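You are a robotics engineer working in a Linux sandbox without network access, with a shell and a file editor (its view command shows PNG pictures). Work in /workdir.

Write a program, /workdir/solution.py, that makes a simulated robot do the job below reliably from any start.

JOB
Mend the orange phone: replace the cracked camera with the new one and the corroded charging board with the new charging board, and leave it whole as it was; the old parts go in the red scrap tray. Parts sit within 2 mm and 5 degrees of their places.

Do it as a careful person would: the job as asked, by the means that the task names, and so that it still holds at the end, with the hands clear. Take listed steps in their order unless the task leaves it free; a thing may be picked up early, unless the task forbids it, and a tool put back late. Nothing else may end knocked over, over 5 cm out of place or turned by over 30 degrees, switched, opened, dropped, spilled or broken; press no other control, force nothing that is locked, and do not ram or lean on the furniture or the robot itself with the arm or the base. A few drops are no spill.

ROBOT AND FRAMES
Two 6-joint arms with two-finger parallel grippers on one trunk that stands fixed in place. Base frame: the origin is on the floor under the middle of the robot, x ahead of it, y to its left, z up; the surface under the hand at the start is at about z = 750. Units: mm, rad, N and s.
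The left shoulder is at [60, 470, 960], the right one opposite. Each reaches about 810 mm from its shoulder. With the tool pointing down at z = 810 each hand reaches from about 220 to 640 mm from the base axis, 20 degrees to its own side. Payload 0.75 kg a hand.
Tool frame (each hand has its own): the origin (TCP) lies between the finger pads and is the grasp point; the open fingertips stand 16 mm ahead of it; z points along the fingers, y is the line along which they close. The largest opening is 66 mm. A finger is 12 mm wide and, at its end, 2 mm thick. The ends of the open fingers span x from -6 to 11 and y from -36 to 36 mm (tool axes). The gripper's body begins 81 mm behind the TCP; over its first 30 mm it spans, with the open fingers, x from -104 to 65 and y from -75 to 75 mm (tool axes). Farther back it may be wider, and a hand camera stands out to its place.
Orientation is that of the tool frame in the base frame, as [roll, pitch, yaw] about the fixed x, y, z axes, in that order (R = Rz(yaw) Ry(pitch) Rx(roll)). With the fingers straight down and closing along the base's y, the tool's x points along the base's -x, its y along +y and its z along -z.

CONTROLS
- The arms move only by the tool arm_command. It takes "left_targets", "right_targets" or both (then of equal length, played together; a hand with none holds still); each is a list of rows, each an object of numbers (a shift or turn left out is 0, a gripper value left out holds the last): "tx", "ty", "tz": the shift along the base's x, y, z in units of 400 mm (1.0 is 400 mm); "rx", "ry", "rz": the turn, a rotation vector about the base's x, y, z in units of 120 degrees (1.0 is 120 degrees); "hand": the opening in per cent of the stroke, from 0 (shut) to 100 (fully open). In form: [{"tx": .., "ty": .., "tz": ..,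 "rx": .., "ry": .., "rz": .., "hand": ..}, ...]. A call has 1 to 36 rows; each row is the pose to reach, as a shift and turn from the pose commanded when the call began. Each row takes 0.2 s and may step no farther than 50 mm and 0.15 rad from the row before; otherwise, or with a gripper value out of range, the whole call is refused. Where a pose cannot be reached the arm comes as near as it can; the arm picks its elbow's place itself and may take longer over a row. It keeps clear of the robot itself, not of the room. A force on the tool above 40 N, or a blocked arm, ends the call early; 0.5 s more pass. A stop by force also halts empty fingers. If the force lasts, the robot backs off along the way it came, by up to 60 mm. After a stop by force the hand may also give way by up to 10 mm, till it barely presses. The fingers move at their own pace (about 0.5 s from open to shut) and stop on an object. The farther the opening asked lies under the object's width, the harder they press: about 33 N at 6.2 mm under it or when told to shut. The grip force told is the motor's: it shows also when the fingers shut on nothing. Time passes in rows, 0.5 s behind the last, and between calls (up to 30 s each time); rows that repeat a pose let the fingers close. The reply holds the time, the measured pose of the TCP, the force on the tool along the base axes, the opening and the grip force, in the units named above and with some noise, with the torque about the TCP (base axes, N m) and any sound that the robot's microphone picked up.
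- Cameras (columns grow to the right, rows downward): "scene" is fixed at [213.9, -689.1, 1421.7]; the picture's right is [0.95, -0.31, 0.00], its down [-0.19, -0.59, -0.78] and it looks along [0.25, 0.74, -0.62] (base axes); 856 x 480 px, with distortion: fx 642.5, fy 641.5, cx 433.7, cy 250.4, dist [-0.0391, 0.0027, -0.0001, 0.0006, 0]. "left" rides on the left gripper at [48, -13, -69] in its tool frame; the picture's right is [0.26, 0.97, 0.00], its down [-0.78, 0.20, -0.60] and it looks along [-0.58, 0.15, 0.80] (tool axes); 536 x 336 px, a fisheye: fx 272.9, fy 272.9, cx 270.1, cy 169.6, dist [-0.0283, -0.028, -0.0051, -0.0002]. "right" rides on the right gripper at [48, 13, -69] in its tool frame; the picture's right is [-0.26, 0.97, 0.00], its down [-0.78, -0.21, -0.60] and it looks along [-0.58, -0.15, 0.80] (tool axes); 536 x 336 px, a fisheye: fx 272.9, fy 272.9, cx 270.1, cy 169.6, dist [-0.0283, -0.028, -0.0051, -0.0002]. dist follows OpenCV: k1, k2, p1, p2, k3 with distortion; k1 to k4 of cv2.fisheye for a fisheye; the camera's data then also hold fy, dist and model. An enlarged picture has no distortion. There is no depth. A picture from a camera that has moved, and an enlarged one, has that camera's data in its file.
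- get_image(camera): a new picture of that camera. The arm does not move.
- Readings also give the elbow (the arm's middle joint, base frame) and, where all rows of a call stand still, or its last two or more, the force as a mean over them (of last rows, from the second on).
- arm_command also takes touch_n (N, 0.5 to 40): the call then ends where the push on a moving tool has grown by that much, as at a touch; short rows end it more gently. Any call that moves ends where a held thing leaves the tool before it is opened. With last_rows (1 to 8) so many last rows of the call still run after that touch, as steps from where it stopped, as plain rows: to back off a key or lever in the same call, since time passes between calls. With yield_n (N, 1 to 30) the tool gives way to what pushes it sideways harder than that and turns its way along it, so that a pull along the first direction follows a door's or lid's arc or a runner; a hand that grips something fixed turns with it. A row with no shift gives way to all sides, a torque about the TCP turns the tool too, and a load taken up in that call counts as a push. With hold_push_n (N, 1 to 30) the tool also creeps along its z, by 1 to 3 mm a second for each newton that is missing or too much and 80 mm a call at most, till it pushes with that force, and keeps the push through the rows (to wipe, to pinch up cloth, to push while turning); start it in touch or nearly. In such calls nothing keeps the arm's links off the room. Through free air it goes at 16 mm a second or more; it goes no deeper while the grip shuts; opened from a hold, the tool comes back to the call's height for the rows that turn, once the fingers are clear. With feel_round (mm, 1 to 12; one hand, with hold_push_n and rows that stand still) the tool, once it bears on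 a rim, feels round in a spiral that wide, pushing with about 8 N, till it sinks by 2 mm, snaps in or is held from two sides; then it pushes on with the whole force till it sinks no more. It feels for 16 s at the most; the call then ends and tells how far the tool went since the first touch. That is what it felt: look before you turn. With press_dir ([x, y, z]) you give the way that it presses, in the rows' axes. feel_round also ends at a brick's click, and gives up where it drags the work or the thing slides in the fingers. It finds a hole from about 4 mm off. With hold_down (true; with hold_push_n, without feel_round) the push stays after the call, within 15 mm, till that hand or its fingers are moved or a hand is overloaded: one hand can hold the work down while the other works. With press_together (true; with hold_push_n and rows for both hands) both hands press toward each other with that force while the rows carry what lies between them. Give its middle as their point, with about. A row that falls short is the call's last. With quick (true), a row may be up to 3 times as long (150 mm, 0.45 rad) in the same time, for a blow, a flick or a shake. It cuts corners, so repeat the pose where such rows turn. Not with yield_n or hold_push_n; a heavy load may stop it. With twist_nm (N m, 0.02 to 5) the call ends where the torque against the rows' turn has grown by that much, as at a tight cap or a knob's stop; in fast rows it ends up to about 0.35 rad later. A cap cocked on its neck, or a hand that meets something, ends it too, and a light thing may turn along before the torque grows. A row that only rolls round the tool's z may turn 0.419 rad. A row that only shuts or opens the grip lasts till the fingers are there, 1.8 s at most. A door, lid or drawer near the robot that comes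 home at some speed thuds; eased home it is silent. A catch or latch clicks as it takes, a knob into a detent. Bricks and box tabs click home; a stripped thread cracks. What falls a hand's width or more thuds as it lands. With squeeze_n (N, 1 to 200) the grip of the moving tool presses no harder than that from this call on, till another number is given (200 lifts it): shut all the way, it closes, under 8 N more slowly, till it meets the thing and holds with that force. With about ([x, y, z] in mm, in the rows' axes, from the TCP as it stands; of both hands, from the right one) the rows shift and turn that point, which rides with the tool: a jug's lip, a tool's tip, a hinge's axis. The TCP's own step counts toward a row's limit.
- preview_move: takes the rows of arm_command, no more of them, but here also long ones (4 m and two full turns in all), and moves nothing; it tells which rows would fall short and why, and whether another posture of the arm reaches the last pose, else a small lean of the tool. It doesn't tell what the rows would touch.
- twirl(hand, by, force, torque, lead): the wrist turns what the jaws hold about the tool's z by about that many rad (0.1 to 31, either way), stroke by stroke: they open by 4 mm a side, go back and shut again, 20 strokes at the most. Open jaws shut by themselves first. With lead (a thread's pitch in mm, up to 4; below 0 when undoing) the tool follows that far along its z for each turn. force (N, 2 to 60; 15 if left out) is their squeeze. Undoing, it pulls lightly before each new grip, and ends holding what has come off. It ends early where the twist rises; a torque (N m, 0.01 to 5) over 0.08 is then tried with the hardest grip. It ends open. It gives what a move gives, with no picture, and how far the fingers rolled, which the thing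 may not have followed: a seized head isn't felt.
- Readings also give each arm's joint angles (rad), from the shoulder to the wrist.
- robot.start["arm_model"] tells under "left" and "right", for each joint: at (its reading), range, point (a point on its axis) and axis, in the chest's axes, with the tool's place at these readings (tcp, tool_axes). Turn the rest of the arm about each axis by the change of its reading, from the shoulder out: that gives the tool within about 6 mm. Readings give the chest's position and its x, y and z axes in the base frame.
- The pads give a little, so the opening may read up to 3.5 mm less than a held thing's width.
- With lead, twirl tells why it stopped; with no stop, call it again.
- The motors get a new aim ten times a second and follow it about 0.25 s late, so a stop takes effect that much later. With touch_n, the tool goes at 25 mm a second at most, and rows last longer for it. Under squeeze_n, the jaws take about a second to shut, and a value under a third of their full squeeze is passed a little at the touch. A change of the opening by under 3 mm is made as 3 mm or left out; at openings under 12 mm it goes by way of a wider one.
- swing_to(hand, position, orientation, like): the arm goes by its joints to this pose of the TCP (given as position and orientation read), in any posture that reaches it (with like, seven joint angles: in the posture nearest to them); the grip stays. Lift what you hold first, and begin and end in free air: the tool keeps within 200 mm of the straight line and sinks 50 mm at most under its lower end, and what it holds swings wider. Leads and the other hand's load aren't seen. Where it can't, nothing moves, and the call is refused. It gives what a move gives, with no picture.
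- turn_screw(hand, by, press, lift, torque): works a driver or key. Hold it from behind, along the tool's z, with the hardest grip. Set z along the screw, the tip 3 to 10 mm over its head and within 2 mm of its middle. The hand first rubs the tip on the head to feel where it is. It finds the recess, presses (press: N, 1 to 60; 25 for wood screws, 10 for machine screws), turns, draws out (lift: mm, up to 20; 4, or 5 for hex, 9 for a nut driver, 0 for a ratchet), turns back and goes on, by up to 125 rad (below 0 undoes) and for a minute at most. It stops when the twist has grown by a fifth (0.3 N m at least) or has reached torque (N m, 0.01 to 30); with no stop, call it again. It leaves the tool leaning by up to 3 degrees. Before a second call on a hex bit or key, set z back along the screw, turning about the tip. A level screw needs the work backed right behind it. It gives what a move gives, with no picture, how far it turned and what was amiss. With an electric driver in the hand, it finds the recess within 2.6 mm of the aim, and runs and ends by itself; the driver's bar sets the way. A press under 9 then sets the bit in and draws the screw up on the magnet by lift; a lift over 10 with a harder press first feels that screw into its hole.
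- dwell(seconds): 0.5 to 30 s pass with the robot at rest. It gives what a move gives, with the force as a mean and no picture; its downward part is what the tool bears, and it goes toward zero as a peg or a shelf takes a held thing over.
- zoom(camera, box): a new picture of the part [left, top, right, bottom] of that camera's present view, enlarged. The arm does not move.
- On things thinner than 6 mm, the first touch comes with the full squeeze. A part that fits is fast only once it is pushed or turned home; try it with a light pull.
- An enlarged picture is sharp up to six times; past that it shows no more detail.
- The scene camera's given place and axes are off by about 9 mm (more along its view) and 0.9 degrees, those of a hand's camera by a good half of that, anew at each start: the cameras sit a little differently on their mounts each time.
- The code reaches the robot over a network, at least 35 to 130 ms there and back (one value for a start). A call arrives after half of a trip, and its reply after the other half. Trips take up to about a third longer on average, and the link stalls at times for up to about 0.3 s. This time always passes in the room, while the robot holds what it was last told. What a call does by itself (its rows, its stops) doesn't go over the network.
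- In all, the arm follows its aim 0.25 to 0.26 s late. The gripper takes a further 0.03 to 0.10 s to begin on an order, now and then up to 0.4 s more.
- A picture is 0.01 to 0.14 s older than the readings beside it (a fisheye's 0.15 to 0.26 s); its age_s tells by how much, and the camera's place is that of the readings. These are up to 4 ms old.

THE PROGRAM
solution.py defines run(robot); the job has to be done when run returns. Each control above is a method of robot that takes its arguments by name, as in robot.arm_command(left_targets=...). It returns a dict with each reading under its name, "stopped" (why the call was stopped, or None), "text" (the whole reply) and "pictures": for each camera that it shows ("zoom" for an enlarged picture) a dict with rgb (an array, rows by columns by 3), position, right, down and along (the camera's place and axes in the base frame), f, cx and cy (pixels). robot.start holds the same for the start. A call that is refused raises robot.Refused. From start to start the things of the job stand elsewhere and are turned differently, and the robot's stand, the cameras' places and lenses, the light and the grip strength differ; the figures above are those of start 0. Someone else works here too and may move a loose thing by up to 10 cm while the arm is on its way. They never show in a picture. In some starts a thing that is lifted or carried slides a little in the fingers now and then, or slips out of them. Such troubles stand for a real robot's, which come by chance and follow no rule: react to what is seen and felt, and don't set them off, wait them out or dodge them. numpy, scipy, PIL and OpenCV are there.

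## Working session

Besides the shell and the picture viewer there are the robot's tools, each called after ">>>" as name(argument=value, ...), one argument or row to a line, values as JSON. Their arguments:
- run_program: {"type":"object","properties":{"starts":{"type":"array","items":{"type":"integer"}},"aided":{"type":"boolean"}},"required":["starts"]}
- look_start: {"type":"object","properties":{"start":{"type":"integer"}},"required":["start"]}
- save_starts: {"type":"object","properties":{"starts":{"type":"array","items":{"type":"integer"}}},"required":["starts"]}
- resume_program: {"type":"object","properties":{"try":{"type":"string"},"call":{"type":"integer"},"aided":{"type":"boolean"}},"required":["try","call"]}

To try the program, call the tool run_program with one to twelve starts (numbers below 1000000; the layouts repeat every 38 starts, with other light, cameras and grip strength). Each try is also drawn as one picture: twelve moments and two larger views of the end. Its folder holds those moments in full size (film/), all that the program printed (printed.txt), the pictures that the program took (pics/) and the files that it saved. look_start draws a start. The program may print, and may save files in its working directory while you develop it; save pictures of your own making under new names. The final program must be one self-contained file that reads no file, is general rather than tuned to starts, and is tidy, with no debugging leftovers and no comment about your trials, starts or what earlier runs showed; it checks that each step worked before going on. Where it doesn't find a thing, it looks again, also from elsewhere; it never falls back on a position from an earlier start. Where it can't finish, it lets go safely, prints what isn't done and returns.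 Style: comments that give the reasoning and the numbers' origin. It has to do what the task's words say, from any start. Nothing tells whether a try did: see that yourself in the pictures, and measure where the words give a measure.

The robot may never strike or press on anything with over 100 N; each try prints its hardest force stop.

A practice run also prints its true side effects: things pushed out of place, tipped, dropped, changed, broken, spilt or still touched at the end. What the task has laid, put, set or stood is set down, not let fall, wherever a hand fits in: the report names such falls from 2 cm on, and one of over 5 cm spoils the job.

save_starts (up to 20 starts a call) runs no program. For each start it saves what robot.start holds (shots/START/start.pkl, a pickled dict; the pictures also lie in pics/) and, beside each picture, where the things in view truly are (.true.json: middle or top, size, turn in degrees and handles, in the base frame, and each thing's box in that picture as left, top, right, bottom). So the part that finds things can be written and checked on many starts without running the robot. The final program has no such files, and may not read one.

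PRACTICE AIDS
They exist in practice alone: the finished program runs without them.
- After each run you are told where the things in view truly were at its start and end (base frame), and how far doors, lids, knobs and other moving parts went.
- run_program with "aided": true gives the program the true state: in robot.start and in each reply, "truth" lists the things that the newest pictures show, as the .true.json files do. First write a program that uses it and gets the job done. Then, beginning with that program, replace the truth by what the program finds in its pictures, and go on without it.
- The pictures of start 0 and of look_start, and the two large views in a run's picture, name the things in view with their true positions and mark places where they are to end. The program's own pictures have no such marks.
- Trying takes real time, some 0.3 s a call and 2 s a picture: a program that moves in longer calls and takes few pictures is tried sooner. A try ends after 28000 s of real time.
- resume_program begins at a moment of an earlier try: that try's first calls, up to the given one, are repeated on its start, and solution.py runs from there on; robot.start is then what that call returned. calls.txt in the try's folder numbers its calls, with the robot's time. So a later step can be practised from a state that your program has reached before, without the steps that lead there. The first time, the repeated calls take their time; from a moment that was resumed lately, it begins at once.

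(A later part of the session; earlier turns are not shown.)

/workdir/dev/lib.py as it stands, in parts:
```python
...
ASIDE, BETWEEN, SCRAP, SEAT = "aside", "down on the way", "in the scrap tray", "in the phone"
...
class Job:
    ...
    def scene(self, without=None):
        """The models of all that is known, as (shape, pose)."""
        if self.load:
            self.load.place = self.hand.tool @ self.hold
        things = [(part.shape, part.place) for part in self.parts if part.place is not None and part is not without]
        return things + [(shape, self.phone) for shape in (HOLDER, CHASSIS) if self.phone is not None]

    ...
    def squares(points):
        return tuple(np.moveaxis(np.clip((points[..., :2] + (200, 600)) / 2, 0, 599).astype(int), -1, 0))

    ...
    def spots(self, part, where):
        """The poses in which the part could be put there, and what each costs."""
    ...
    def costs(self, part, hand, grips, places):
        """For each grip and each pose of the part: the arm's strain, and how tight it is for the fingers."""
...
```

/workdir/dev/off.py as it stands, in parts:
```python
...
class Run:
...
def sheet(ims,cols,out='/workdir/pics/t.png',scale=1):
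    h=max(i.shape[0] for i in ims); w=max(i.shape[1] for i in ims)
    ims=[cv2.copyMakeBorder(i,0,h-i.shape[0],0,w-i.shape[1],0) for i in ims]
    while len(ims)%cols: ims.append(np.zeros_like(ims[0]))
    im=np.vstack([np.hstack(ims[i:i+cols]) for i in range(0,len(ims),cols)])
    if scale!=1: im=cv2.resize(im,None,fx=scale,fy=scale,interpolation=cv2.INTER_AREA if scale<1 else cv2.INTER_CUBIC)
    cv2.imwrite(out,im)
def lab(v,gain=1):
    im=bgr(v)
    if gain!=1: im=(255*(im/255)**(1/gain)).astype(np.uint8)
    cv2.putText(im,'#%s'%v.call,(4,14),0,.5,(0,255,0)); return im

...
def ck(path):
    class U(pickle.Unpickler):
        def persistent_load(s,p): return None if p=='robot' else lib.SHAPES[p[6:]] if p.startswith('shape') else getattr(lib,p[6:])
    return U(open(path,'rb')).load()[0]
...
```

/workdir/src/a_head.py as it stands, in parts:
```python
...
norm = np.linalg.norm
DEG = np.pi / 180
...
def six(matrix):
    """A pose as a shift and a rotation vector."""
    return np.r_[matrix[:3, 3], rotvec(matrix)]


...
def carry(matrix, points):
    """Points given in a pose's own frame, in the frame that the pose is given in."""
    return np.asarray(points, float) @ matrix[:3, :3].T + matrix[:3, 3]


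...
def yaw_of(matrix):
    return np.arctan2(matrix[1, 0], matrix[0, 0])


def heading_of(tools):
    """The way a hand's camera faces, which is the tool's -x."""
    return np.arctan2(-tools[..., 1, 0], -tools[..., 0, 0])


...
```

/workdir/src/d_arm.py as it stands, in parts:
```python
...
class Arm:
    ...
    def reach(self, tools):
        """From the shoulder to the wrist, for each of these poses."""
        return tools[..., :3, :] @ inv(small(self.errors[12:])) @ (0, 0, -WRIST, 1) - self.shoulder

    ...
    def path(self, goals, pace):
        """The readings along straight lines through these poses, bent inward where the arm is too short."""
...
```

```bash
cd /workdir && cat src/c_wshapes.py; cat dev/off.py | head -70; grep -n "PLAN\|MISHAP\|STOPPED\|STEP" runs/032_start115/out.txt | cut -c1-220; ls runs/032_start115
```

```text
# ---------------------------------------------------------------- solid models

def ring(x0, x1, y0, y1, z, radius=0.0):
    """The corners of a level rectangle, rounded by the radius."""
    if not radius:
        return np.array([(x1, y1, z), (x0, y1, z), (x0, y0, z), (x1, y0, z)], float)
    centres = ring(x0 + radius, x1 - radius, y0 + radius, y1 - radius, z)
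    angles = (np.arange(4)[:, None] + np.linspace(0, 1, 5)) * np.pi / 2
    corners = (centres[:, None] + radius * np.stack([np.cos(angles), np.sin(angles), 0 * angles], -1)).reshape(-1, 3)
    return corners[norm(corners - np.roll(corners, 1, 0), axis=1) > 1e-6]


def block(x, y, z, colour, radius=0.0):
    """An upright block between these bounds."""
    return ring(*x, *y, z[0], radius), ring(*x, *y, z[1], radius), colour


def disc(x, y, radius, z, colour):
    return block((x - radius, x + radius), (y - radius, y + radius), z, colour, radius)


class Shape:
    """A rigid thing made of convex blocks, each a lower ring, an upper ring and a colour.

    A block without a colour only hides what lies behind it. The first blocks, as many as are
    called blunt, have no edges sharp enough to measure by.
    """

    def __init__(self, name, *blocks, blunt=0, pitch=1.0):
        self.name = name
        planes, colours, edges = [], [], []
        for low, high, colour in blocks:
            planes.append(np.unique(ConvexHull(np.vstack([low, high])).equations.round(6), axis=0))
            colours += [colour or (np.nan,) * 3] * len(planes[-1])
            if colour is None or len(planes) <= blunt:
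                continue
            lines = [line for rim in (low, high) for line in zip(rim, np.roll(rim, 1, 0))]
            if len(low) == 4:
                lines += zip(low, high)
            edges += [Edges.line(a, b, (0, 0, 0), pitch) for a, b in lines if norm(a - b) > 0.5]
        self.ends = np.cumsum([len(p) for p in planes])
        self.planes, self.colours, self.edges = np.vstack(planes), np.array(colours, float), Edges.join(edges)
        self.blocks = [np.vstack(b[:2]) for b in blocks]
        self.corners = np.vstack(self.blocks)
        low, high = self.corners.min(0), self.corners.max(0)
        self.foot = np.r_[(low + high)[:2] / 2, low[2]]  # the middle of its underside
        self.top, self.radius = high[2], norm((high - low)[:2]) / 2
        lowest = [low for low, _, _ in blocks if low[0, 2] < self.foot[2] + 0.5]
        self.sole = Edges.join(Edges.line(a, b, (0, 0, 0), 4.0, 0)  # points round its underside
                               for low in lowest for a, b in zip(low, np.roll(low, 1, 0))).points
        self.rims = [high for _, high, colour in blocks if colour]

    def cast(self, origin, rays):
        """How far along each ray this thing is met, and on which of its planes."""
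        toward = rays @ self.planes[:, :3].T
        toward[toward == 0] = 1e-12
        meets = -(self.planes[:, :3] @ origin + self.planes[:, 3]) / toward
        entries, exits = np.where(toward < 0, meets, -np.inf), np.where(toward > 0, meets, np.inf)
        depth, plane = np.full(len(rays), np.inf), np.zeros(len(rays), int)
        for first, end in zip([0, *self.ends], self.ends):
            entry = entries[:, first:end].max(1)
            nearer = (entry > 0) & (entry < exits[:, first:end].min(1)) & (entry < depth)
            depth[nearer], plane[nearer] = entry[nearer], first + entries[nearer, first:end].argmax(1)
        return depth, plane


def cast(view, scene, pixels):
    """What the models (shape, pose) put at these pixels: depth, colour and the face's normal."""
    rays = view.rays(pixels) @ view.pose[:3, :3].T
    depth = view.pose[2, 3] / np.maximum(-rays[:, 2], 1e-3)
    colour, normal = np.tile(MAT, (len(rays), 1)).astype(float), np.tile([0.0, 0, 1], (len(rays), 1))
    for shape, place in scene:
        corners = carry(inv(view.pose) @ place, shape.corners)
        outline = view.pixels(corners)
        behind = corners[:, 2].min() < 1  # then the outline is no bound
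        near = np.flatnonzero(((pixels > outline.min(0)) & (pixels < outline.max(0))).all(1) | behind)
        meets, plane = shape.cast(carry(inv(place), view.pose[:3, 3]), rays[near] @ place[:3, :3])
        nearer = meets < depth[near]
        near, plane = near[nearer], plane[nearer]
        depth[near], colour[near] = meets[nearer], shape.colours[plane]
        normal[near] = shape.planes[plane, :3] @ place[:3, :3].T
    return depth, colour, normal


def seen_edges(view, scene, edges):
    """Of these edges (station's frame), those that show in the view, with their steps in tone."""
    points = carry(inv(view.pose), edges.points)
    pixels = view.pixels(points)
    chosen = view.inside(pixels, 5) & (points[:, 2] > 20)
    edges, points, pixels = edges.only(chosen), points[chosen], pixels[chosen]
    along = unit(view.pixels(points + 0.01 * edges.along @ view.pose[:3, :3]) - pixels)
    across = np.c_[-along[:, 1], along[:, 0]]
    depth, colour, normal = (a.reshape(3, len(edges), *a.shape[1:]) for a in
                             cast(view, scene, np.vstack([pixels - 1.5 * across, pixels, pixels + 1.5 * across])))
    chosen = (depth[1] > points[:, 2] - 0.15) & np.isfinite(colour).all((0, 2))
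    thin = np.isnan(edges.step[:, 0])
    # Side faces get about half the light of top faces, but that varies, most of all on metal;
    # so a step between faces of steel, or from a light thing to the ground, may have either sign.
    shaded = tone(colour * (0.55 + 0.45 * np.clip(normal[..., 2:], 0, 1)))
    step = shaded[2] - shaded[0]
    sides = colour[[0, 2]]
    creased = ((normal[0] * normal[2]).sum(1) < 0.8) & (sides == STEEL).all((0, 2))
    contrast = norm(tone(colour[2]) - tone(colour[0]), axis=1)
    chosen &= np.where(thin, (colour == MAT).all((0, 2)), creased | (contrast > 0.15))
    step[creased | (sides == MAT).all(2).any(0) & ~(sides == DARK).all(2).any(0)] = 0
    step[thin] = np.nan
    if len(edges):  # a grid line needs mat round it, and no edge shows where glare has made both sides white
        beside = view.sample(np.stack([pixels - 3 * across, pixels + 3 * across]))
        chosen &= np.where(thin, is_mat(beside).all(0), beside.min((0, 2)) < 215)
    return Edges(edges.points, edges.along, step).only(chosen)


class Relief:
    """How high the modelled things stand over each square millimetre round a place."""

    def __init__(self, scene, middle, margin=0):
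        self.corner = np.round(middle[:2]) - 400
        heights = np.zeros((800, 800), np.float32)
        blocks = [carry(place, corners) for shape, place in scene for corners in shape.blocks]
        for corners in sorted(blocks, key=lambda corners: corners[:, 2].max()):
            outline = cv2.convexHull(np.rint(corners[:, :2] - self.corner).astype(np.int32))
            cv2.fillConvexPoly(heights, outline, corners[:, 2].max())
        self.heights = cv2.dilate(heights, cv2.getStructuringElement(cv2.MORPH_ELLIPSE, (2 * margin + 1,) * 2))

    def __call__(self, points):
        cells = np.clip(points[..., :2] - self.corner + 0.5, 0, 799).astype(int)
        return self.heights[cells[..., 1], cells[..., 0]]

    def gap(self, points):
        """By how much the points could sink before one of them touches."""
        return (points[..., 2] - self(points)).min(-1)


# ---------------------------------------------------------------- finding a thing anywhere

def probes(shape, reach):
    """Pairs of points just inside and outside each patch of colour on the thing's top."""
    inner, outer = [], []
    for rim in shape.rims:
        around = Edges.join(Edges.line(a, b, (0, 0, 0), 0.25, 0) for a, b in zip(rim, np.roll(rim, -1, 0)))
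        around = around.only(np.linspace(0, len(around), 8 + int(len(around) / 16 / reach), endpoint=False).astype(int))
        inward = np.cross((0, 0, 1), around.along)
        inner.append(around.points + inward * min(reach, np.ptp(rim, axis=0)[:2].min() / 2.5))
        outer.append(around.points - inward * reach)
    pairs = np.stack([np.vstack(inner), np.vstack(outer)])
    above = shape.foot + (0, 0, 1e5)
    depth, plane = shape.cast(above, pairs.reshape(-1, 3) - above)
    inside, outside = np.where(np.isfinite(depth)[:, None], shape.colours[plane], -1).reshape(pairs.shape)
    chosen = np.isfinite(inside + outside).all(1) & (inside != outside).any(1)
    return pairs[:, chosen] - shape.foot, inside[chosen]


def resting(shape, yaw, spots, relief, fallen):
    """How the thing could lie with its middle over each of these spots, as (axes, middles).

    It lies level, or, if it may have fallen, leans so that its middle is as low as can be.
    """
    sole = (shape.sole - shape.foot)[::1 + len(shape.sole) // 16] * 0.9
    sole = np.vstack([sole, sole[::2] / 2])
    level = rot((0, 0, yaw))
    under = relief(spots[:, None] + sole @ level.T)
    yield level, spots + under.max(1)[:, None] * (0, 0, 1)
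    spots = spots[np.ptp(under, axis=1) > 2]
    if fallen and len(spots):
        turns = [level @ rot(tilt * rot((0, 0, k * np.pi / 4))[0]) for tilt in (0.22, 0.45, 0.7) for k in range(8)]
        heights = np.array([-relief.gap(spots[:, None] + sole @ axes.T) for axes in turns])
        for axes, height in zip(turns, heights):
            yield axes, (spots + height[:, None] * (0, 0, 1))[height < heights.min(0) + 2]


def likely_places(view, shape, middle, radius, relief, raised, fallen):
    """Where within the radius the thing might lie, the likeliest first, as (score, pose).

    Every place and turn is tried on a lattice, resting on the relief. A pair of probes scores
    if the inner one is nearer to the patch's colour than the outer one: that holds in any light.
    """
    reach = np.clip(shape.radius / 13, 1.3, 5)
    pairs, colours = probes(shape, reach)
    palette, kinds = np.unique(colours, axis=0, return_inverse=True)
    unlike = tone(view.without([view.fingers])) - tone(palette)[:, None, None]
    unlike = norm(unlike - 0.6 * unlike.mean(3, keepdims=True), axis=3)  # brightness counts less than hue
    to_camera = inv(view.pose)

    def scores(turned, feet):
        turned, feet = turned @ to_camera[:3, :3].T, carry(to_camera, feet)
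        points = turned.astype(np.float32) + feet.astype(np.float32)[:, None, None]
        found = unlike[(kinds.ravel(), *view.cells(points))]
        return np.nan_to_num(np.clip((found[:, 1] - found[:, 0]) / 0.2, -1, 1), nan=0.2).mean(1)

    spots = lattice(middle * (1, 1, 0), radius + reach, 1.4 * reach)
    spots = spots[norm((spots - middle)[:, :2], axis=1) < radius + reach]
    spots = spots[view.inside(view.pixels(carry(to_camera, spots)), -60)]
    tries = []
    for yaw in np.linspace(0, 2 * np.pi, int(4.5 * shape.radius / reach), endpoint=False):
        for axes, feet in resting(shape, yaw, spots, relief, fallen):
            feet[:, 2] = np.maximum(feet[:, 2], raised)
            score = scores(pairs @ axes.T, feet)
            tries += [(score[k], feet[k], axes) for k in np.argsort(-score)[:4]]
    chance, places = np.random.default_rng(0), []
    tries.sort(key=lambda t: -t[0])
    for _ in range(12):
        if not tries:
            break
        score, foot, axes = tries[0]
        tries = [t for t in tries if norm(t[1] - foot) > 4 * reach or shape.radius > 15 and norm(t[2] - axes) > 0.5]
        for size in (1, 1, 0.6, 0.6, 0.3):  # the middle of the best among nearby poses
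            swing = reach / shape.radius
            nudges = size * chance.normal(size=(200, 6)) * ((reach,) * 2 + (1,) + (2 * swing * fallen,) * 2 + (swing,))
            turns = Rotation.from_rotvec(nudges[:, 3:]).as_matrix() @ axes
            near = scores(np.einsum("kij,abj->kabi", turns, pairs), foot + nudges[:, :3])
            best = np.argsort(-near)[:10]
            score, foot, axes = near[best].mean(), foot + nudges[best, :3].mean(0), rot(nudges[best, 3:].mean(0)) @ axes
        places.append((score, pose(foot, axes) @ pose(-shape.foot)))
    return sorted(places, key=lambda p: -p[0])


def measure(views, scene, shape, place, sigma, about=None):
    """Fit a thing, expected within sigma (its own axes) of a place: its pose and share of edges."""
    about = pose(shape.foot) if about is None else about
    for search in (True, False):
        frame, edges = place @ about, shape.edges.moved(place)
        shown = [seen_edges(view, scene + [view.fingers, (shape, place)], edges) for view in views]
        sightings = [(view, inv(view.pose) @ frame, seen.moved(inv(frame))) for view, seen in zip(views, shown)]
        found, share = fit_edges(sightings, sigma, search)
        place = frame @ found @ inv(about)
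    return place, share * min(1, sum(map(len, shown)) / 30)  # a few points fit anywhere
import sys,pickle; sys.path.insert(0,'/workdir/dev')
from lib import *
np.set_printoptions(precision=2,suppress=True,linewidth=200)
class Run:
    def __init__(s,name,first=0):
        s.L=pickle.load(open(f'/workdir/runs/{name}/log.pkl','rb')); s.views={}; s.replies={}; s.parts=[]; n=first
        for e in s.L:
            if e[0]=='part': s.parts.append(e[1:]); continue
            if e[0] in('fit','follow','settle','start'): continue
            if e[0]=='view':
                if e[1] in s.views: v=s.views[e[1]]; v.pose=e[2]; v.known=True; v.extra=e[3:]; v.fingers=(finger_shape(e[4]),e[3])
                continue
            n+=1; s.replies[n]=e
            for c,p in (e[2].get('pictures') or {}).items():
                v=View(dict(p,rgb=cv2.imdecode(np.frombuffer(p['rgb'],np.uint8),1))); v.call=n; v.known=False; v.truth=e[2].get('truth'); s.views[n]=v
def bgr(v): return np.ascontiguousarray(v.rgb[:,:,::-1])
def rect(v,x0,x1,y0,y1,z,k,ticks=5,gain=1):
    X,Y=np.meshgrid(np.arange(x0,x1,1/k),np.arange(y1,y0,-1/k)); uv=v.pixels(carry(inv(v.pose),np.stack([X,Y,np.full_like(X,z)],-1))).astype(np.float32)
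    im=cv2.remap(bgr(v),uv[...,0],uv[...,1],cv2.INTER_CUBIC)
    if gain!=1: im=(255*(im/255)**(1/gain)).astype(np.uint8)
    if ticks:
        for x in np.arange(np.ceil(x0/ticks)*ticks,x1,ticks):
            u=int(round((x-x0)*k)); cv2.line(im,(u,0),(u,6),(0,255,255)); cv2.putText(im,'%g'%x,(u-8,16),0,.36,(0,255,255))
            for y in np.arange(np.ceil(y0/ticks)*ticks,y1,ticks): cv2.circle(im,(u,int(round((y1-y)*k))),1,(255,0,255),-1)
        for y in np.arange(np.ceil(y0/ticks)*ticks,y1,ticks):
            w=int(round((y1-y)*k)); cv2.line(im,(0,w),(6,w),(0,255,255)); cv2.putText(im,'%g'%y,(8,w+3),0,.36,(0,255,255))
    cv2.putText(im,'#%s z=%g'%(v.call,z),(30,im.shape[0]-6),0,.45,(0,255,0))
    return im
def sheet(ims,cols,out='/workdir/pics/t.png',scale=1):
    h=max(i.shape[0] for i in ims); w=max(i.shape[1] for i in ims)
    ims=[cv2.copyMakeBorder(i,0,h-i.shape[0],0,w-i.shape[1],0) for i in ims]
    while len(ims)%cols: ims.append(np.zeros_like(ims[0]))
    im=np.vstack([np.hstack(ims[i:i+cols]) for i in range(0,len(ims),cols)])
    if scale!=1: im=cv2.resize(im,None,fx=scale,fy=scale,interpolation=cv2.INTER_AREA if scale<1 else cv2.INTER_CUBIC)
    cv2.imwrite(out,im)
def lab(v,gain=1):
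    im=bgr(v)
    if gain!=1: im=(255*(im/255)**(1/gain)).astype(np.uint8)
    cv2.putText(im,'#%s'%v.call,(4,14),0,.5,(0,255,0)); return im

I4=np.eye(4); LAST={}
import lib
lib.SHAPES
def _note(kind,*a):
    if kind=='fit': LAST['fit']=a
lib.note=_note
def drawfit(k=1,gain=1.2,crop=None):
    S,X,hit,left,bl=LAST['fit']; out=[]; n=0; pix=np.vstack([v.pixels(carry(A@X,e.points)) for v,A,e in S])
    for v,_,e in S:
        im=lab(v,gain); im=cv2.resize(im,None,fx=k,fy=k,interpolation=cv2.INTER_CUBIC)
        for p,h in zip(pix[n:n+len(e)],hit[n:n+len(e)]):
            q=((p+.5)*k-.5).round().astype(int)
            if 0<=q[0]<im.shape[1] and 0<=q[1]<im.shape[0]: im[q[1],q[0]]=(0,255,0) if h else (255,0,255)
        if crop:
            c=np.clip((pix[n:n+len(e)].mean(0)*k).astype(int)-crop//2,0,im.shape[0]-crop); im=im[c[1]:c[1]+crop,c[0]:c[0]+crop]
        n+=len(e); out.append(im)
    return out
def hidden(v): return [carry(inv(v.pose)@v.fingers[1],b) for b in v.fingers[0].blocks]
import io
def ck(path):
    class U(pickle.Unpickler):
        def persistent_load(s,p): return None if p=='robot' else lib.SHAPES[p[6:]] if p.startswith('shape') else getattr(lib,p[6:])
    return U(open(path,'rb')).load()[0]
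SH={'phone back':BACK,'battery':BATTERY,'speaker housing':SPEAKER,'mainboard cover':COVER,'cracked camera':CAMERA,'new camera':CAMERA,'corroded charging board':BOARD,'new charging board':BOARD,'scrap tray':TRAY}
def refit(R,call,sigma=None,nv=2,kind=None):
    c,k,name,place,share,scene=[p for p in R.parts if p[0]==call and (kind is None or p[1]==kind)][0]
    V=[R.views[n] for n in sorted(R.views) if n<=call][-nv:]
    q,s=measure(V,[(lib.SHAPES[n],p) for n,p in scene],SH[name],place,spread(.02,.02) if sigma is None else sigma)
    return q,s,V
98:[51] ==== STEP 12 phone back aside real 236
99:[51] PLAN aside right grip [0. 0.] 0 lean 0 phone back [   0.3 -105.     0. ] yaw 0.0 tilt 0.0  1.2
119:[78] ==== STEP 11 battery aside real 302
120:[78] PLAN aside right grip [-5.  0.] 0 lean 0 battery [-134.74  -90.38    0.  ] yaw 30.0 tilt 0.0  1.7
140:[106] ==== STEP 10 speaker housing aside real 359
141:[106] PLAN aside right grip [-50.7   0. ] 0 lean 0 speaker housing [ -89.57 -150.25    0.  ] yaw 30.0 tilt 0.0  1.7
161:[132] ==== STEP 9 mainboard cover aside real 418
162:[132] PLAN aside right grip [46.  0.] 0 lean 6 mainboard cover [-149.96  -15.42   -0.  ] yaw 30.0 tilt 0.0  5.1
182:[160] ==== STEP 8 cracked camera in the scrap tray real 478
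183:[160] PLAN in the scrap tray right grip [51. 17.] 0 lean 18 cracked camera [ 29.93 112.97   4.  ] yaw 45.0 tilt 0.0  5.3
204:[188] ==== STEP 7 new camera in the phone real 532
205:[188] PLAN in the phone right grip [51. 17.] 0 lean 18 new camera [51.  17.  32.7] yaw -0.0 tilt 0.0 off [0. 0. 0.]  4.2
230:[224] ==== STEP 6 corroded charging board in the scrap tray real 591
231:[224] STOPPED there is no way to take the corroded charging board and put it down on the way
calls.txt
ck_106.pkl
ck_132.pkl
ck_160.pkl
ck_188.pkl
ck_224.pkl
ck_51.pkl
ck_78.pkl
film
film.png
log.pkl
out.txt
pics
printed.txt
solution.py
```

```bash
cd /workdir && cp -r src /tmp/src_bak7 && cat > /tmp/b.py <<'E'
import sys; sys.path.insert(0,'/workdir/dev')
from off import *
job=ck('/workdir/runs/032_start115/ck_224.pkl')
part=job.old_board
print('phone',six(job.phone),'tray',job.tray.middle,yaw_of(job.tray.place)/DEG)
def table(places): return np.array([job.costs(part,h,part.grips,places) for h in job.hands])
start=table(part.place[None]); print('start',start[...,0])
goals,lik=job.spots(part,SCRAP); print(len(goals))
end=table(goals)+lik; print('end',end.min(2))
stops,lik=job.spots(part,BETWEEN); print(len(stops))
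stop=table(stops); print('stop',stop.min(2))
im=np.zeros((600,600,3),np.uint8); im[job.mat>0]=(200,160,90); im[job.mat<0]=(40,40,40)
for sh,pl in job.scene():
    for b in sh.blocks:
        p=carry(pl,b); r,c=job.squares(p); cv2.polylines(im,[cv2.convexHull(np.c_[c,r].astype(np.int32))],True,(0,0,255))
for pl in stops:
    r,c=job.squares(carry(pl,part.shape.foot)); im[r,c]=(0,255,0)
im=im[200:480,80:400][::-1,::-1]
cv2.imwrite('/workdir/pics/t.png',cv2.resize(im,None,fx=3,fy=3,interpolation=0))
E
python3 /tmp/b.py
```

```text
phone [ 502.68 -162.26   -0.      0.      0.     -0.  ] tray [567.38 -34.05   0.04] 78.13230708657936
start [[0.08 0.27 0.83 1.75 3.05  inf  inf  inf  inf  inf]
 [ inf  inf  inf  inf  inf  inf  inf  inf  inf  inf]]
145
end [[inf inf inf inf inf inf inf inf inf inf]
 [inf inf inf inf inf inf inf inf inf inf]]
27
stop [[0.   0.19 0.74 1.65 2.94 0.   0.19 0.74 1.66 2.94]
 [ inf  inf  inf 2.1  3.11  inf  inf  inf  inf 4.43]]
```

View /workdir/pics/t.png

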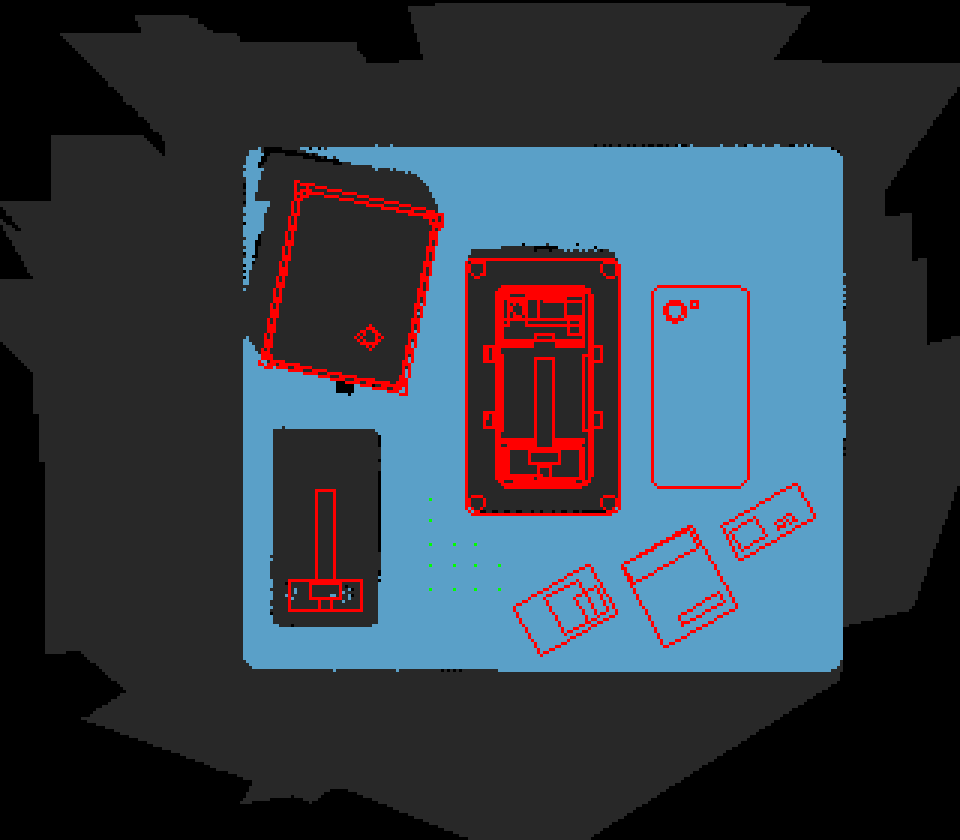

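```bash
cd /workdir && cat > /tmp/b.py <<'E'
import sys; sys.path.insert(0,'/workdir/dev')
from off import *
job=ck('/workdir/runs/032_start115/ck_224.pkl')
part=job.old_board
def table(places): return np.array([job.costs(part,h,part.grips,places) for h in job.hands])
for rm in (0,1):
    if rm: job.old_camera.place=None
    goals,lik=job.spots(part,SCRAP); print(len(goals))
    end=table(goals); print('end',end.min(2))
    for h in job.hands:
        for g in part.grips[:5]:
            t=goals@g.tool; ok=abs(heading_of(t))<102*DEG
            r=norm(h.reach(t),axis=1); print(h.side,np.round(r[ok].min()),end=' ')
        print()
    m=end.min((0,1))
    for k in np.argsort(m)[:8]: print(round(m[k],1),carry(goals[k],part.shape.foot)-job.tray.middle,yaw_of(goals[k])/DEG)
print([h.shoulder for h in job.hands])
E
python3 /tmp/b.py; grep -h "PLAN.*scrap\|PLAN down on" runs/019_*/out.txt runs/032_*/out.txt | awk '{print $0}' | cut -c1-150 | grep -i "corroded" | head -50
```

```text
145
end [[inf inf inf inf inf inf inf inf inf inf]
 [inf inf inf inf inf inf inf inf inf inf]]
right 671.0 right 654.0 right 633.0 right 612.0 right 592.0 
left 678.0 left 659.0 left 641.0 left 623.0 left 604.0 
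inf [15. 20.  4.] -0.1623425499447601
inf [15. 10.  4.] 14.83765745005524
inf [15. 15.  4.] 14.83765745005524
inf [20.  0.  4.] 29.837657450055236
inf [15.  5.  4.] 29.837657450055236
inf [20.  5.  4.] 29.837657450055236
inf [25.  0.  4.] 44.83765745005524
inf [35. -5.  4.] 59.83765745005523
399
end [[ inf  inf  inf  inf 3.14  inf  inf  inf  inf  inf]
 [ inf  inf  inf  inf  inf  inf  inf  inf  inf  inf]]
right 648.0 right 630.0 right 612.0 right 591.0 right 571.0 
left 678.0 left 659.0 left 641.0 left 623.0 left 604.0 
3.1 [-10.   5.   4.] 44.83765745005524
3.3 [-5.  5.  4.] 44.83765745005524
3.3 [-5.  5.  4.] 29.837657450055236
3.5 [0. 5. 4.] 44.83765745005524
3.6 [-5. 10.  4.] 29.837657450055236
3.6 [0. 5. 4.] 29.837657450055236
3.6 [5. 0. 4.] 29.837657450055236
3.8 [5. 5. 4.] 44.83765745005524
[array([  57.62, -488.53,  207.6 ]), array([ 60. , 470. , 210.1])]
[235] PLAN down on the way right grip [-48.   0.] 0 lean 0 corroded charging board [-89.96  75.05  -0.  ] yaw 0.0 tilt 0.0  8.3
[267] PLAN in the scrap tray left grip [-48.   0.] 0 lean 12 corroded charging board [ 80.64 139.56   3.96] yaw -45.0 tilt 0.0  3.0
[327] PLAN in the scrap tray left grip [-48.   0.] 0 lean 6 corroded charging board [ 55.31 159.61   4.  ] yaw 0.0 tilt 0.0  3.3
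[232] PLAN in the scrap tray right grip [-48.   0.] 0 lean 24 corroded charging board [ 80.52 128.26   4.01] yaw 30.0 tilt 0.0  9.1
[288] PLAN down on the way right grip [-48.   0.] 0 lean 0 corroded charging board [-89.98  75.03  -0.  ] yaw 0.0 tilt 0.0  8.3
[312] PLAN in the scrap tray left grip [-48.   0.] 0 lean 12 corroded charging board [ 80.52 139.65   3.96] yaw -45.0 tilt 0.0  3.0
[371] PLAN in the scrap tray left grip [-48.   0.] 0 lean 12 corroded charging board [ 79.91 139.86   4.  ] yaw -45.0 tilt 0.0  2.4
[282] PLAN down on the way right grip [-48.   0.] 0 lean 0 corroded charging board [-134.95   75.09   -0.  ] yaw -0.0 tilt 0.0  17.1
[306] PLAN in the scrap tray left grip [-48.   0.] 0 lean 24 corroded charging board [ 60.51 139.95   3.97] yaw -45.0 tilt 0.0  9.4
[249] PLAN down on the way right grip [-48.   0.] 0 lean 0 corroded charging board [-90.01  74.98   0.  ] yaw 0.0 tilt 0.0  8.3
[273] PLAN in the scrap tray left grip [-48.   0.] 0 lean 12 corroded charging board [ 80.29 139.89   3.99] yaw -45.0 tilt 0.0  3.0
[239] PLAN down on the way right grip [-48.   0.] 0 lean 0 corroded charging board [-90.09  74.9   -0.  ] yaw -0.0 tilt 0.0  9.3
[266] PLAN in the scrap tray left grip [-48.   0.] 0 lean 12 corroded charging board [ 85.95 142.77   3.98] yaw -45.0 tilt 0.0  3.9
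[554] PLAN down on the way right grip [-48.   0.] 0 lean 0 corroded charging board [-89.99  75.01  -0.  ] yaw 0.0 tilt 0.0  13.8
[580] PLAN in the scrap tray left grip [-48.   0.] 0 lean 24 corroded charging board [100.87 122.15   4.  ] yaw -45.0 tilt 0.0  8.5
[309] PLAN in the scrap tray right grip [-48.   0.] 0 lean 6 corroded charging board [113.55  97.33   3.98] yaw 60.0 tilt 0.0  3.7
[332] PLAN in the scrap tray right grip [-48.   0.] 0 lean 6 corroded charging board [113.55  97.33   3.98] yaw 60.0 tilt 0.0  3.7
[228] PLAN in the scrap tray right grip [-48.   0.] 0 lean 6 corroded charging board [123.87  84.3    3.98] yaw 45.0 tilt 0.0  2.9
[234] PLAN in the scrap tray right grip [-48.   0.] 0 lean 24 corroded charging board [ 55.3  144.77   4.  ] yaw 45.0 tilt 0.0  6.7
[225] PLAN down on the way right grip [-48.   0.] 0 lean 0 corroded charging board [-89.9   75.12  -0.  ] yaw 0.0 tilt 0.0  8.0
[252] PLAN in the scrap tray left grip [-48.   0.] 0 lean 6 corroded charging board [ 76.   139.61   3.97] yaw -45.0 tilt 0.0  2.6
[301] PLAN in the scrap tray left grip [-48.   0.] 0 lean 12 corroded charging board [ 81.03 159.6    3.97] yaw 0.0 tilt 0.0  3.0
[258] PLAN down on the way right grip [-48.   0.] 0 lean 0 corroded charging board [-90.06  74.92  -0.  ] yaw 0.0 tilt 0.0  8.3
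[301] PLAN in the scrap tray left grip [-48.   0.] 0 lean 12 corroded charging board [ 80.64 139.72   3.97] yaw -45.0 tilt 0.0  3.0
[236] PLAN down on the way right grip [-48.   0.] 0 lean 0 corroded charging board [-89.95  75.06  -0.  ] yaw 0.0 tilt 0.0  7.6
[265] PLAN in the scrap tray left grip [-48.   0.] 0 lean 6 corroded charging board [ 64.89 139.08   4.02] yaw -45.0 tilt 0.0  2.1
[251] PLAN in the scrap tray right grip [-48.   0.] 0 lean 12 corroded charging board [ 79.33 153.96   3.98] yaw 30.0 tilt 0.0  2.1
[266] PLAN in the scrap tray right grip [-48.   0.] 0 lean 12 corroded charging board [123.34  92.02   3.98] yaw 45.0 tilt 0.0  3.7
[300] PLAN in the scrap tray right grip [-48.   0.] 0 lean 12 corroded charging board [103.18 118.88   4.  ] yaw -15.0 tilt 0.0  3.5
[229] PLAN down on the way right grip [-48.   0.] 0 lean 0 corroded charging board [-90.06  74.92  -0.  ] yaw -0.0 tilt 0.0  8.1
[253] PLAN in the scrap tray left grip [-48.   0.] 0 lean 6 corroded charging board [ 74.56 139.33   4.02] yaw -45.0 tilt 0.0  2.6
[237] PLAN in the scrap tray right grip [-48.   0.] 0 lean 18 corroded charging board [ 79.98 148.99   3.98] yaw 30.0 tilt 0.0  5.7
[231] PLAN in the scrap tray right grip [-48.   0.] 0 lean 24 corroded charging board [ 74.34 149.74   3.99] yaw 45.0 tilt 0.0  9.2
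[336] PLAN down on the way right grip [-48.   0.] 0 lean 0 corroded charging board [-134.99   75.01    0.  ] yaw -0.0 tilt 0.0  15.2
[366] PLAN in the scrap tray left grip [-48.   0.] 0 lean 24 corroded charging board [ 60.18 140.53   3.99] yaw -45.0 tilt 0.0  9.4
[522] PLAN down on the way right grip [-48.   0.] 0 lean 0 corroded charging board [-90.05  74.94  -0.  ] yaw -0.0 tilt 0.0  8.6
[546] PLAN in the scrap tray left grip [-48.   0.] 0 lean 12 corroded charging board [ 84.62 139.77   3.99] yaw -45.0 tilt 0.0  3.1
[259] PLAN in the scrap tray right grip [-48.   0.] 0 lean 24 corroded charging board [ 61.12 151.85   4.06] yaw 45.0 tilt 0.0  6.9
```

```bash
cd /workdir && awk -F'[][]' '$2>=50 && $2<=175' runs/032_start117/out.txt | cut -c1-230 | grep -v "^.*located" | head -90
```

```text
[51] spot scrap tray [ 88.75 136.64   0.38] yaw 7.6 tilt 0.4 |true [ 90. 137.   0.] -82 0 0.98 0.88
[51] spot scrap tray [ 88.73 136.64   0.39] yaw 7.6 tilt 0.4 |true [ 90. 137.   0.] -82 0 0.99 0.77
[51] spot scrap tray [ 88.71 136.63   0.4 ] yaw -172.4 tilt 0.4 |true [ 90. 137.   0.] -82 0 0.99 0.52
[51] spot scrap tray [ 87.94 145.64   0.14] yaw 7.3 tilt 0.3 |true [ 90. 137.   0.] -82 0 0.69 0.51
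[51] spot scrap tray [102.52 127.79   0.83] yaw 97.8 tilt 0.2 |true [ 90. 137.   0.] -82 0 0.43 0.47
[51] spot scrap tray [ 89.53 137.4   -0.13] yaw 7.6 tilt 0.2 |true [ 90. 137.   0.] -82 0 1.00 0.90
[51] spot scrap tray [ 89.54 137.42  -0.15] yaw 7.6 tilt 0.2 |true [ 90. 137.   0.] -82 0 1.00 0.86
[51] spot scrap tray [102.38 126.82   0.8 ] yaw -82.0 tilt 0.8 |true [ 90. 137.   0.] -82 0 0.64 0.64
[51] spot scrap tray [ 89.4  137.06   0.16] yaw -172.4 tilt 0.4 |true [ 90. 137.   0.] -82 0 1.00 0.62
[51] spot scrap tray [ 95.13 125.03   1.64] yaw 97.7 tilt 0.4 |true [ 90. 137.   0.] -82 0 0.60 0.60
[51] inspected scrap tray [ 89.36 136.86   0.3 ] yaw 7.6 tilt 0.3 |true [ 90. 137.   0.] -82 0 0.99
[51] ==== STEP 12 phone back aside real 198
[51] PLAN aside right grip [0. 0.] 0 lean 6 phone back [   0.26 -105.     -0.  ] yaw -0.0 tilt 0.0  1.6
[54] see phone back [-0.01  0.03 33.05] yaw 0.1 tilt 0.1 off [-0.01  0.03 -0.05] |true [ 0.  0. 33.] 0 0 0.84
[57] see phone back [-0.    0.03 33.05] yaw 0.0 tilt 0.1 off [-0.    0.03 -0.05] |true [ 0.  0. 33.] 0 0 0.83
[62]       settle 4 [ 0.29  0.29 -0.84] [ 0.04 -0.43 -0.12]
[63]    down [-1.33 -0.82  0.14] [-0.34  0.78  0.09]
[63]       settle 0 [ 1.33  0.82 -0.14] [ 0.34 -0.78 -0.09]
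[64] gripped 62.8 [-0.21  0.9  -0.11]
[66] load phone back [ 0.24 -0.08 32.57] yaw 0.1 tilt 0.2 off [ 0.24 -0.08 -0.53] |true [ 0.  0. 33.] 0 0 0.90 [ 0.26 -0.1   0.11  0.07  0.07  0.1 ]
[67]    TEXT ['heard: pop', 'stopped in row 12 (right hand): the held thing left the tool; the commanded pose is now the measured one']
[67] MISHAP stopped in row 12 (right hand): the held thing left the tool; the commanded pose is now the measured one
[77] spot phone back [ 1.85 39.46 35.52] yaw 176.3 tilt 46.0 |true [ 3. 46.  0.] -4 42 0.58 0.65
[77] spot phone back [-9.48 13.15 46.77] yaw -10.5 tilt 5.4 |true [ 3. 46.  0.] -4 42 0.17 0.64
[77] spot phone back [-5.04 14.09 42.17] yaw -12.3 tilt 2.5 |true [ 3. 46.  0.] -4 42 0.18 0.62
[77] spot phone back [22.26 22.93 39.22] yaw 35.4 tilt 39.1 |true [ 3. 46.  0.] -4 42 0.28 0.61
[77] spot phone back [ 3.63 18.56 39.76] yaw -146.0 tilt 22.4 |true [ 3. 46.  0.] -4 42 0.26 0.60
[77] spot phone back [-4.79 39.66 28.04] yaw 175.6 tilt 42.7 |true [ 3. 46.  0.] -4 42 0.87 0.62
[77] spot phone back [-7.14 -0.41 45.03] yaw -178.7 tilt 20.4 off [-7.14 -0.41 11.93] |true [ 3. 46.  0.] -4 42 0.48 0.60
[77] spot phone back [-6.56 -1.24 47.61] yaw 1.3 tilt 13.1 off [-6.56 -1.24 14.51] |true [ 3. 46.  0.] -4 42 0.52 0.59
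[77] spot phone back [-10.1    7.62  39.79] yaw -14.1 tilt 13.3 off [-10.1    7.62   6.69] |true [ 3. 46.  0.] -4 42 0.37 0.59
[77] spot phone back [-7.59 12.27 39.79] yaw 0.4 tilt 11.8 off [-7.59 12.27  6.69] |true [ 3. 46.  0.] -4 42 0.42 0.56
[77] inspected phone back [ 2.84 43.87 21.09] yaw 176.5 tilt 42.0 |true [ 3. 46.  0.] -4 42 0.85
[77] PLAN aside left grip [0. 0.] 180 lean 12 phone back [-135.07   29.67   -0.  ] yaw 90.0 tilt 0.0  25.1
[87] mount [ 55.87 -12.84 -79.18] [ 0.3  -0.37 -0.13] 0.9805555555555555
[92] see phone back [ 3.36 44.3  20.73] yaw 176.2 tilt 41.9 |true [ 3. 46.  0.] -4 42 0.50
[92] MISHAP the phone back is not where it was
[101] spot phone back [ 2.98 43.04 19.94] yaw -3.1 tilt 40.7 |true [ 3. 46.  0.] -4 42 0.96 1.00
[101] spot phone back [ 2.98 43.05 19.94] yaw -3.1 tilt 40.6 |true [ 3. 46.  0.] -4 42 0.97 0.90
[101] spot phone back [ 3.   60.89 40.33] yaw -2.6 tilt 9.7 |true [ 3. 46.  0.] -4 42 0.65 0.85
[101] spot phone back [ 2.95 42.98 19.9 ] yaw 176.7 tilt 41.5 |true [ 3. 46.  0.] -4 42 0.77 0.79
[101] spot phone back [-15.87  53.11  31.7 ] yaw 17.9 tilt 23.3 |true [ 3. 46.  0.] -4 42 0.44 0.77
[101] spot phone back [ 4.17 43.33 19.62] yaw -3.5 tilt 41.9 |true [ 3. 46.  0.] -4 42 0.87 1.00
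[101] spot phone back [ 4.06 43.34 19.69] yaw 176.4 tilt 42.0 |true [ 3. 46.  0.] -4 42 0.70 0.79
[101] spot phone back [-26.93  48.01  26.21] yaw 177.7 tilt 51.4 |true [ 3. 46.  0.] -4 42 0.40 0.73
[101] spot phone back [-3.24 38.49 37.95] yaw -169.2 tilt 32.6 |true [ 3. 46.  0.] -4 42 0.27 0.69
[101] spot phone back [19.02 42.48 38.41] yaw -169.1 tilt 40.0 |true [ 3. 46.  0.] -4 42 0.33 0.68
[101] inspected phone back [ 2.86 43.66 20.61] yaw -3.6 tilt 42.3 |true [ 3. 46.  0.] -4 42 0.91
[101] PLAN aside left grip [0. 0.] 0 lean 12 phone back [-135.07   29.67   -0.  ] yaw -90.0 tilt 0.0  79.7
[105] see phone back [ 3.16 43.38 20.34] yaw -3.8 tilt 42.4 |true [ 3. 46.  0.] -4 42 0.94
[108] see phone back [ 3.2  43.17 20.05] yaw -3.8 tilt 42.4 |true [ 3. 46.  0.] -4 42 0.92
[112]       settle 3 [-0.14 -0.06  0.02] [0.17 0.19 0.04]
[113]    down [1.92 1.63 4.79] [-0.82 -0.32  0.47]
[116] see phone back [ 3.34 43.09 19.86] yaw -3.8 tilt 42.4 |true [ 3. 46.  0.] -4 42 0.91
[123]       settle 6 [-0.98  0.26 -0.66] [ 0.41  0.09 -0.42]
[124]    down [1.17 2.77 1.41] [-0.27  0.07  0.7 ]
[128]       settle 4 [-0.79 -0.05 -0.91] [0.09 0.33 0.18]
[130]    TRUTH moved phone back [503.0, -48.0, 774.0] -> [505.0, -18.0, 780.0] 83.0 116
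[131] see phone back [ 3.16 41.97 20.89] yaw -2.9 tilt 42.4 |true [ 5. 76.  0.] 173 116 0.18
[131] MISHAP the phone back is not where it was
[140] spot phone back [-7.86 14.65 36.69] yaw -2.8 tilt 4.6 |true [ 3. 73.  0.] 179 121 0.54 0.77
[140] spot phone back [-0.61 39.65 39.18] yaw 172.6 tilt 61.8 |true [ 3. 73.  0.] 179 121 0.44 0.73
[140] spot phone back [-0.65 35.68 35.4 ] yaw -8.6 tilt 48.7 |true [ 3. 73.  0.] 179 121 0.47 0.72
[140] spot phone back [ 0.51  9.63 38.32] yaw -179.9 tilt 6.9 off [0.51 9.63 5.22] |true [ 3. 73.  0.] 179 121 0.39 0.68
[140] spot phone back [-14.57  36.79  36.1 ] yaw 5.1 tilt 47.1 |true [ 3. 73.  0.] 179 121 0.47 0.63
[140] spot phone back [-7.52 65.51 28.95] yaw -1.7 tilt 33.2 |true [ 3. 73.  0.] 179 121 0.28 0.64
[140] spot phone back [14.31 63.75 16.72] yaw -1.7 tilt 29.2 |true [ 3. 73.  0.] 179 121 0.34 0.58
[140] spot phone back [-15.79  40.55  31.17] yaw -127.8 tilt 36.2 |true [ 3. 73.  0.] 179 121 0.17 0.56
[140] spot phone back [-4.76 46.76 35.91] yaw -53.2 tilt 5.5 |true [ 3. 73.  0.] 179 121 0.26 0.52
[140] spot phone back [22.05 47.9  42.7 ] yaw -93.8 tilt 5.2 |true [ 3. 73.  0.] 179 121 0.33 0.49
[140] inspected phone back [ 3.06 34.36 21.25] yaw -3.7 tilt 46.5 |true [ 3. 73.  0.] 179 121 0.31
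[143] spot phone back [-89.45 144.08  11.64] yaw 0.2 tilt 0.7 |true [ 3. 73.  0.] 179 121 0.52 0.97
[143] spot phone back [-88.07 144.06  11.16] yaw -179.9 tilt 0.8 |true [ 3. 73.  0.] 179 121 0.72 0.96
[143] spot phone back [-5.37  7.3  36.33] yaw -6.0 tilt 8.3 off [-5.37  7.3   3.23] |true [ 3. 73.  0.] 179 121 0.66 0.66
[143] spot phone back [-5.9   3.42 35.91] yaw 175.9 tilt 10.9 off [-5.9   3.42  2.81] |true [ 3. 73.  0.] 179 121 0.67 0.66
[143] spot phone back [ 75.54 132.17  17.07] yaw -81.3 tilt 1.7 |true [ 3. 73.  0.] 179 121 0.69 0.65
[143] spot phone back [-16.41   8.2   40.03] yaw 3.6 tilt 9.2 |true [ 3. 73.  0.] 179 121 0.61 0.67
[143] spot phone back [-7.89 12.15 41.98] yaw -5.8 tilt 10.3 |true [ 3. 73.  0.] 179 121 0.64 0.63
[143] spot phone back [ 2.11 46.79 20.9 ] yaw -4.7 tilt 34.9 |true [ 3. 73.  0.] 179 121 0.43 0.59
[143] spot phone back [-16.05   4.28  35.24] yaw -172.9 tilt 9.7 |true [ 3. 73.  0.] 179 121 0.69 0.56
[143] spot phone back [-42.98  12.74  42.53] yaw 178.2 tilt 7.2 |true [ 3. 73.  0.] 179 121 0.58 0.54
[149] spot phone back [-92.31 146.36   0.31] yaw -178.7 tilt 9.7 |true [ 3. 73.  0.] 179 121 0.79 0.84
[149] spot phone back [-90.87 151.54  11.92] yaw -179.7 tilt 2.5 |true [ 3. 73.  0.] 179 121 0.68 0.82
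[149] spot phone back [-91.03 150.99  10.74] yaw -179.7 tilt 1.7 |true [ 3. 73.  0.] 179 121 0.68 0.79
[149] spot phone back [-91.32 156.    11.9 ] yaw 0.3 tilt 27.1 |true [ 3. 73.  0.] 179 121 0.58 0.75
[149] spot phone back [-92.26 146.54   1.12] yaw 0.3 tilt 7.3 |true [ 3. 73.  0.] 179 121 0.72 0.75
[149] spot phone back [-100.25  147.71   16.15] yaw 176.0 tilt 13.7 |true [ 3. 73.  0.] 179 121 0.58 1.00
[149] spot phone back [-100.25  147.72   16.13] yaw 176.0 tilt 13.7 |true [ 3. 73.  0.] 179 121 0.58 1.00
[149] spot phone back [-94.18 145.95  10.95] yaw -179.9 tilt 0.6 |true [ 3. 73.  0.] 179 121 0.67 1.00
[149] spot phone back [-94.2  145.96  11.08] yaw 0.1 tilt 0.3 |true [ 3. 73.  0.] 179 121 0.60 0.96
```

```bash
cd /workdir && cat > /tmp/b.py <<'E'
import sys; sys.path.insert(0,'/workdir/dev')
from off import *
R=Run('032_start117')
ks=[k for k in sorted(R.views) if 66<=k<=131]
print(ks)
sel=[66,ks[2],77,101,108,116]
sheet([lab(R.views[k],1.1) for k in sel if k in R.views],3,scale=0.7)
n,kw,r=R.replies[67]; print(r['text'][:900]); 
for row in kw['right_targets']: print({k:round(v*400,1) for k,v in row.items() if k[0]=='t'},end=' ')
E
python3 /tmp/b.py
```

```text
[66, 73, 74, 76, 77, 83, 84, 86, 87, 88, 91, 92, 97, 98, 100, 101, 104, 105, 107, 108, 115, 116, 130, 131]
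clock: 129.6
left_position: [298.7, 300.4, 1044.9]
left_orientation: [3.131, -0.014, 3.14]
left_wrist_force: [0.3, -0.4, -1.4]
left_ft_torque: [0.01, 0.0, 0.03]
left_opening: 66.0
left_finger_force: 0.0
left_joint angles: [0.618, -0.206, 0.0, 1.847, 0.0, 1.518, 0.616]
left_elbow: [58.1, 472.0, 1266.1]
right_position: [502.4, -93.8, 813.3]
right_orientation: [3.096, 0.072, 2.988]
right_wrist_force: [-2.9, -2.6, -0.4]
right_ft_torque: [0.09, -0.03, 0.05]
right_opening: 0.0
right_finger_force: 23.3
right_joint angles: [0.714, 0.927, 0.0, 0.916, -0.028, 1.22, 0.873]
right_elbow: [268.0, -289.9, 1093.1]
right joints allow a turn about the tool's z of: [2.094, -3.84]
chest position: [-0.2, 0.1, 960.0]
chest axes: [[1.0, 0.0, 0.0], [0.0, 1.0, 0.0], [0.0, 0.0, 1.0]]
heard: pop
stopped in row 12 (right hand): the held thing left the tool; the commanded pose is now the measured one
{'tx': 2.3, 'ty': 3.1, 'tz': 10.0} {'tx': 2.3, 'ty': 3.1, 'tz': 11.0} {'tx': 2.2, 'ty': 3.0, 'tz': 12.0} {'tx': 2.2, 'ty': 3.0, 'tz': 13.0} {'tx': 2.2, 'ty': 3.0, 'tz': 14.0} {'tx': 2.1, 'ty': 2.9, 'tz': 15.0} {'tx': 2.1, 'ty': 2.9, 'tz': 16.0} {'tx': 2.0, 'ty': 2.9, 'tz': 17.0} {'tx': 2.0, 'ty': 2.9, 'tz': 17.6} {'tx': 2.0, 'ty': 2.9, 'tz': 17.9} {'tx': 2.0, 'ty': 2.9, 'tz': 18.0} {'tx': 2.0, 'ty': 2.9, 'tz': 18.0} 
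```

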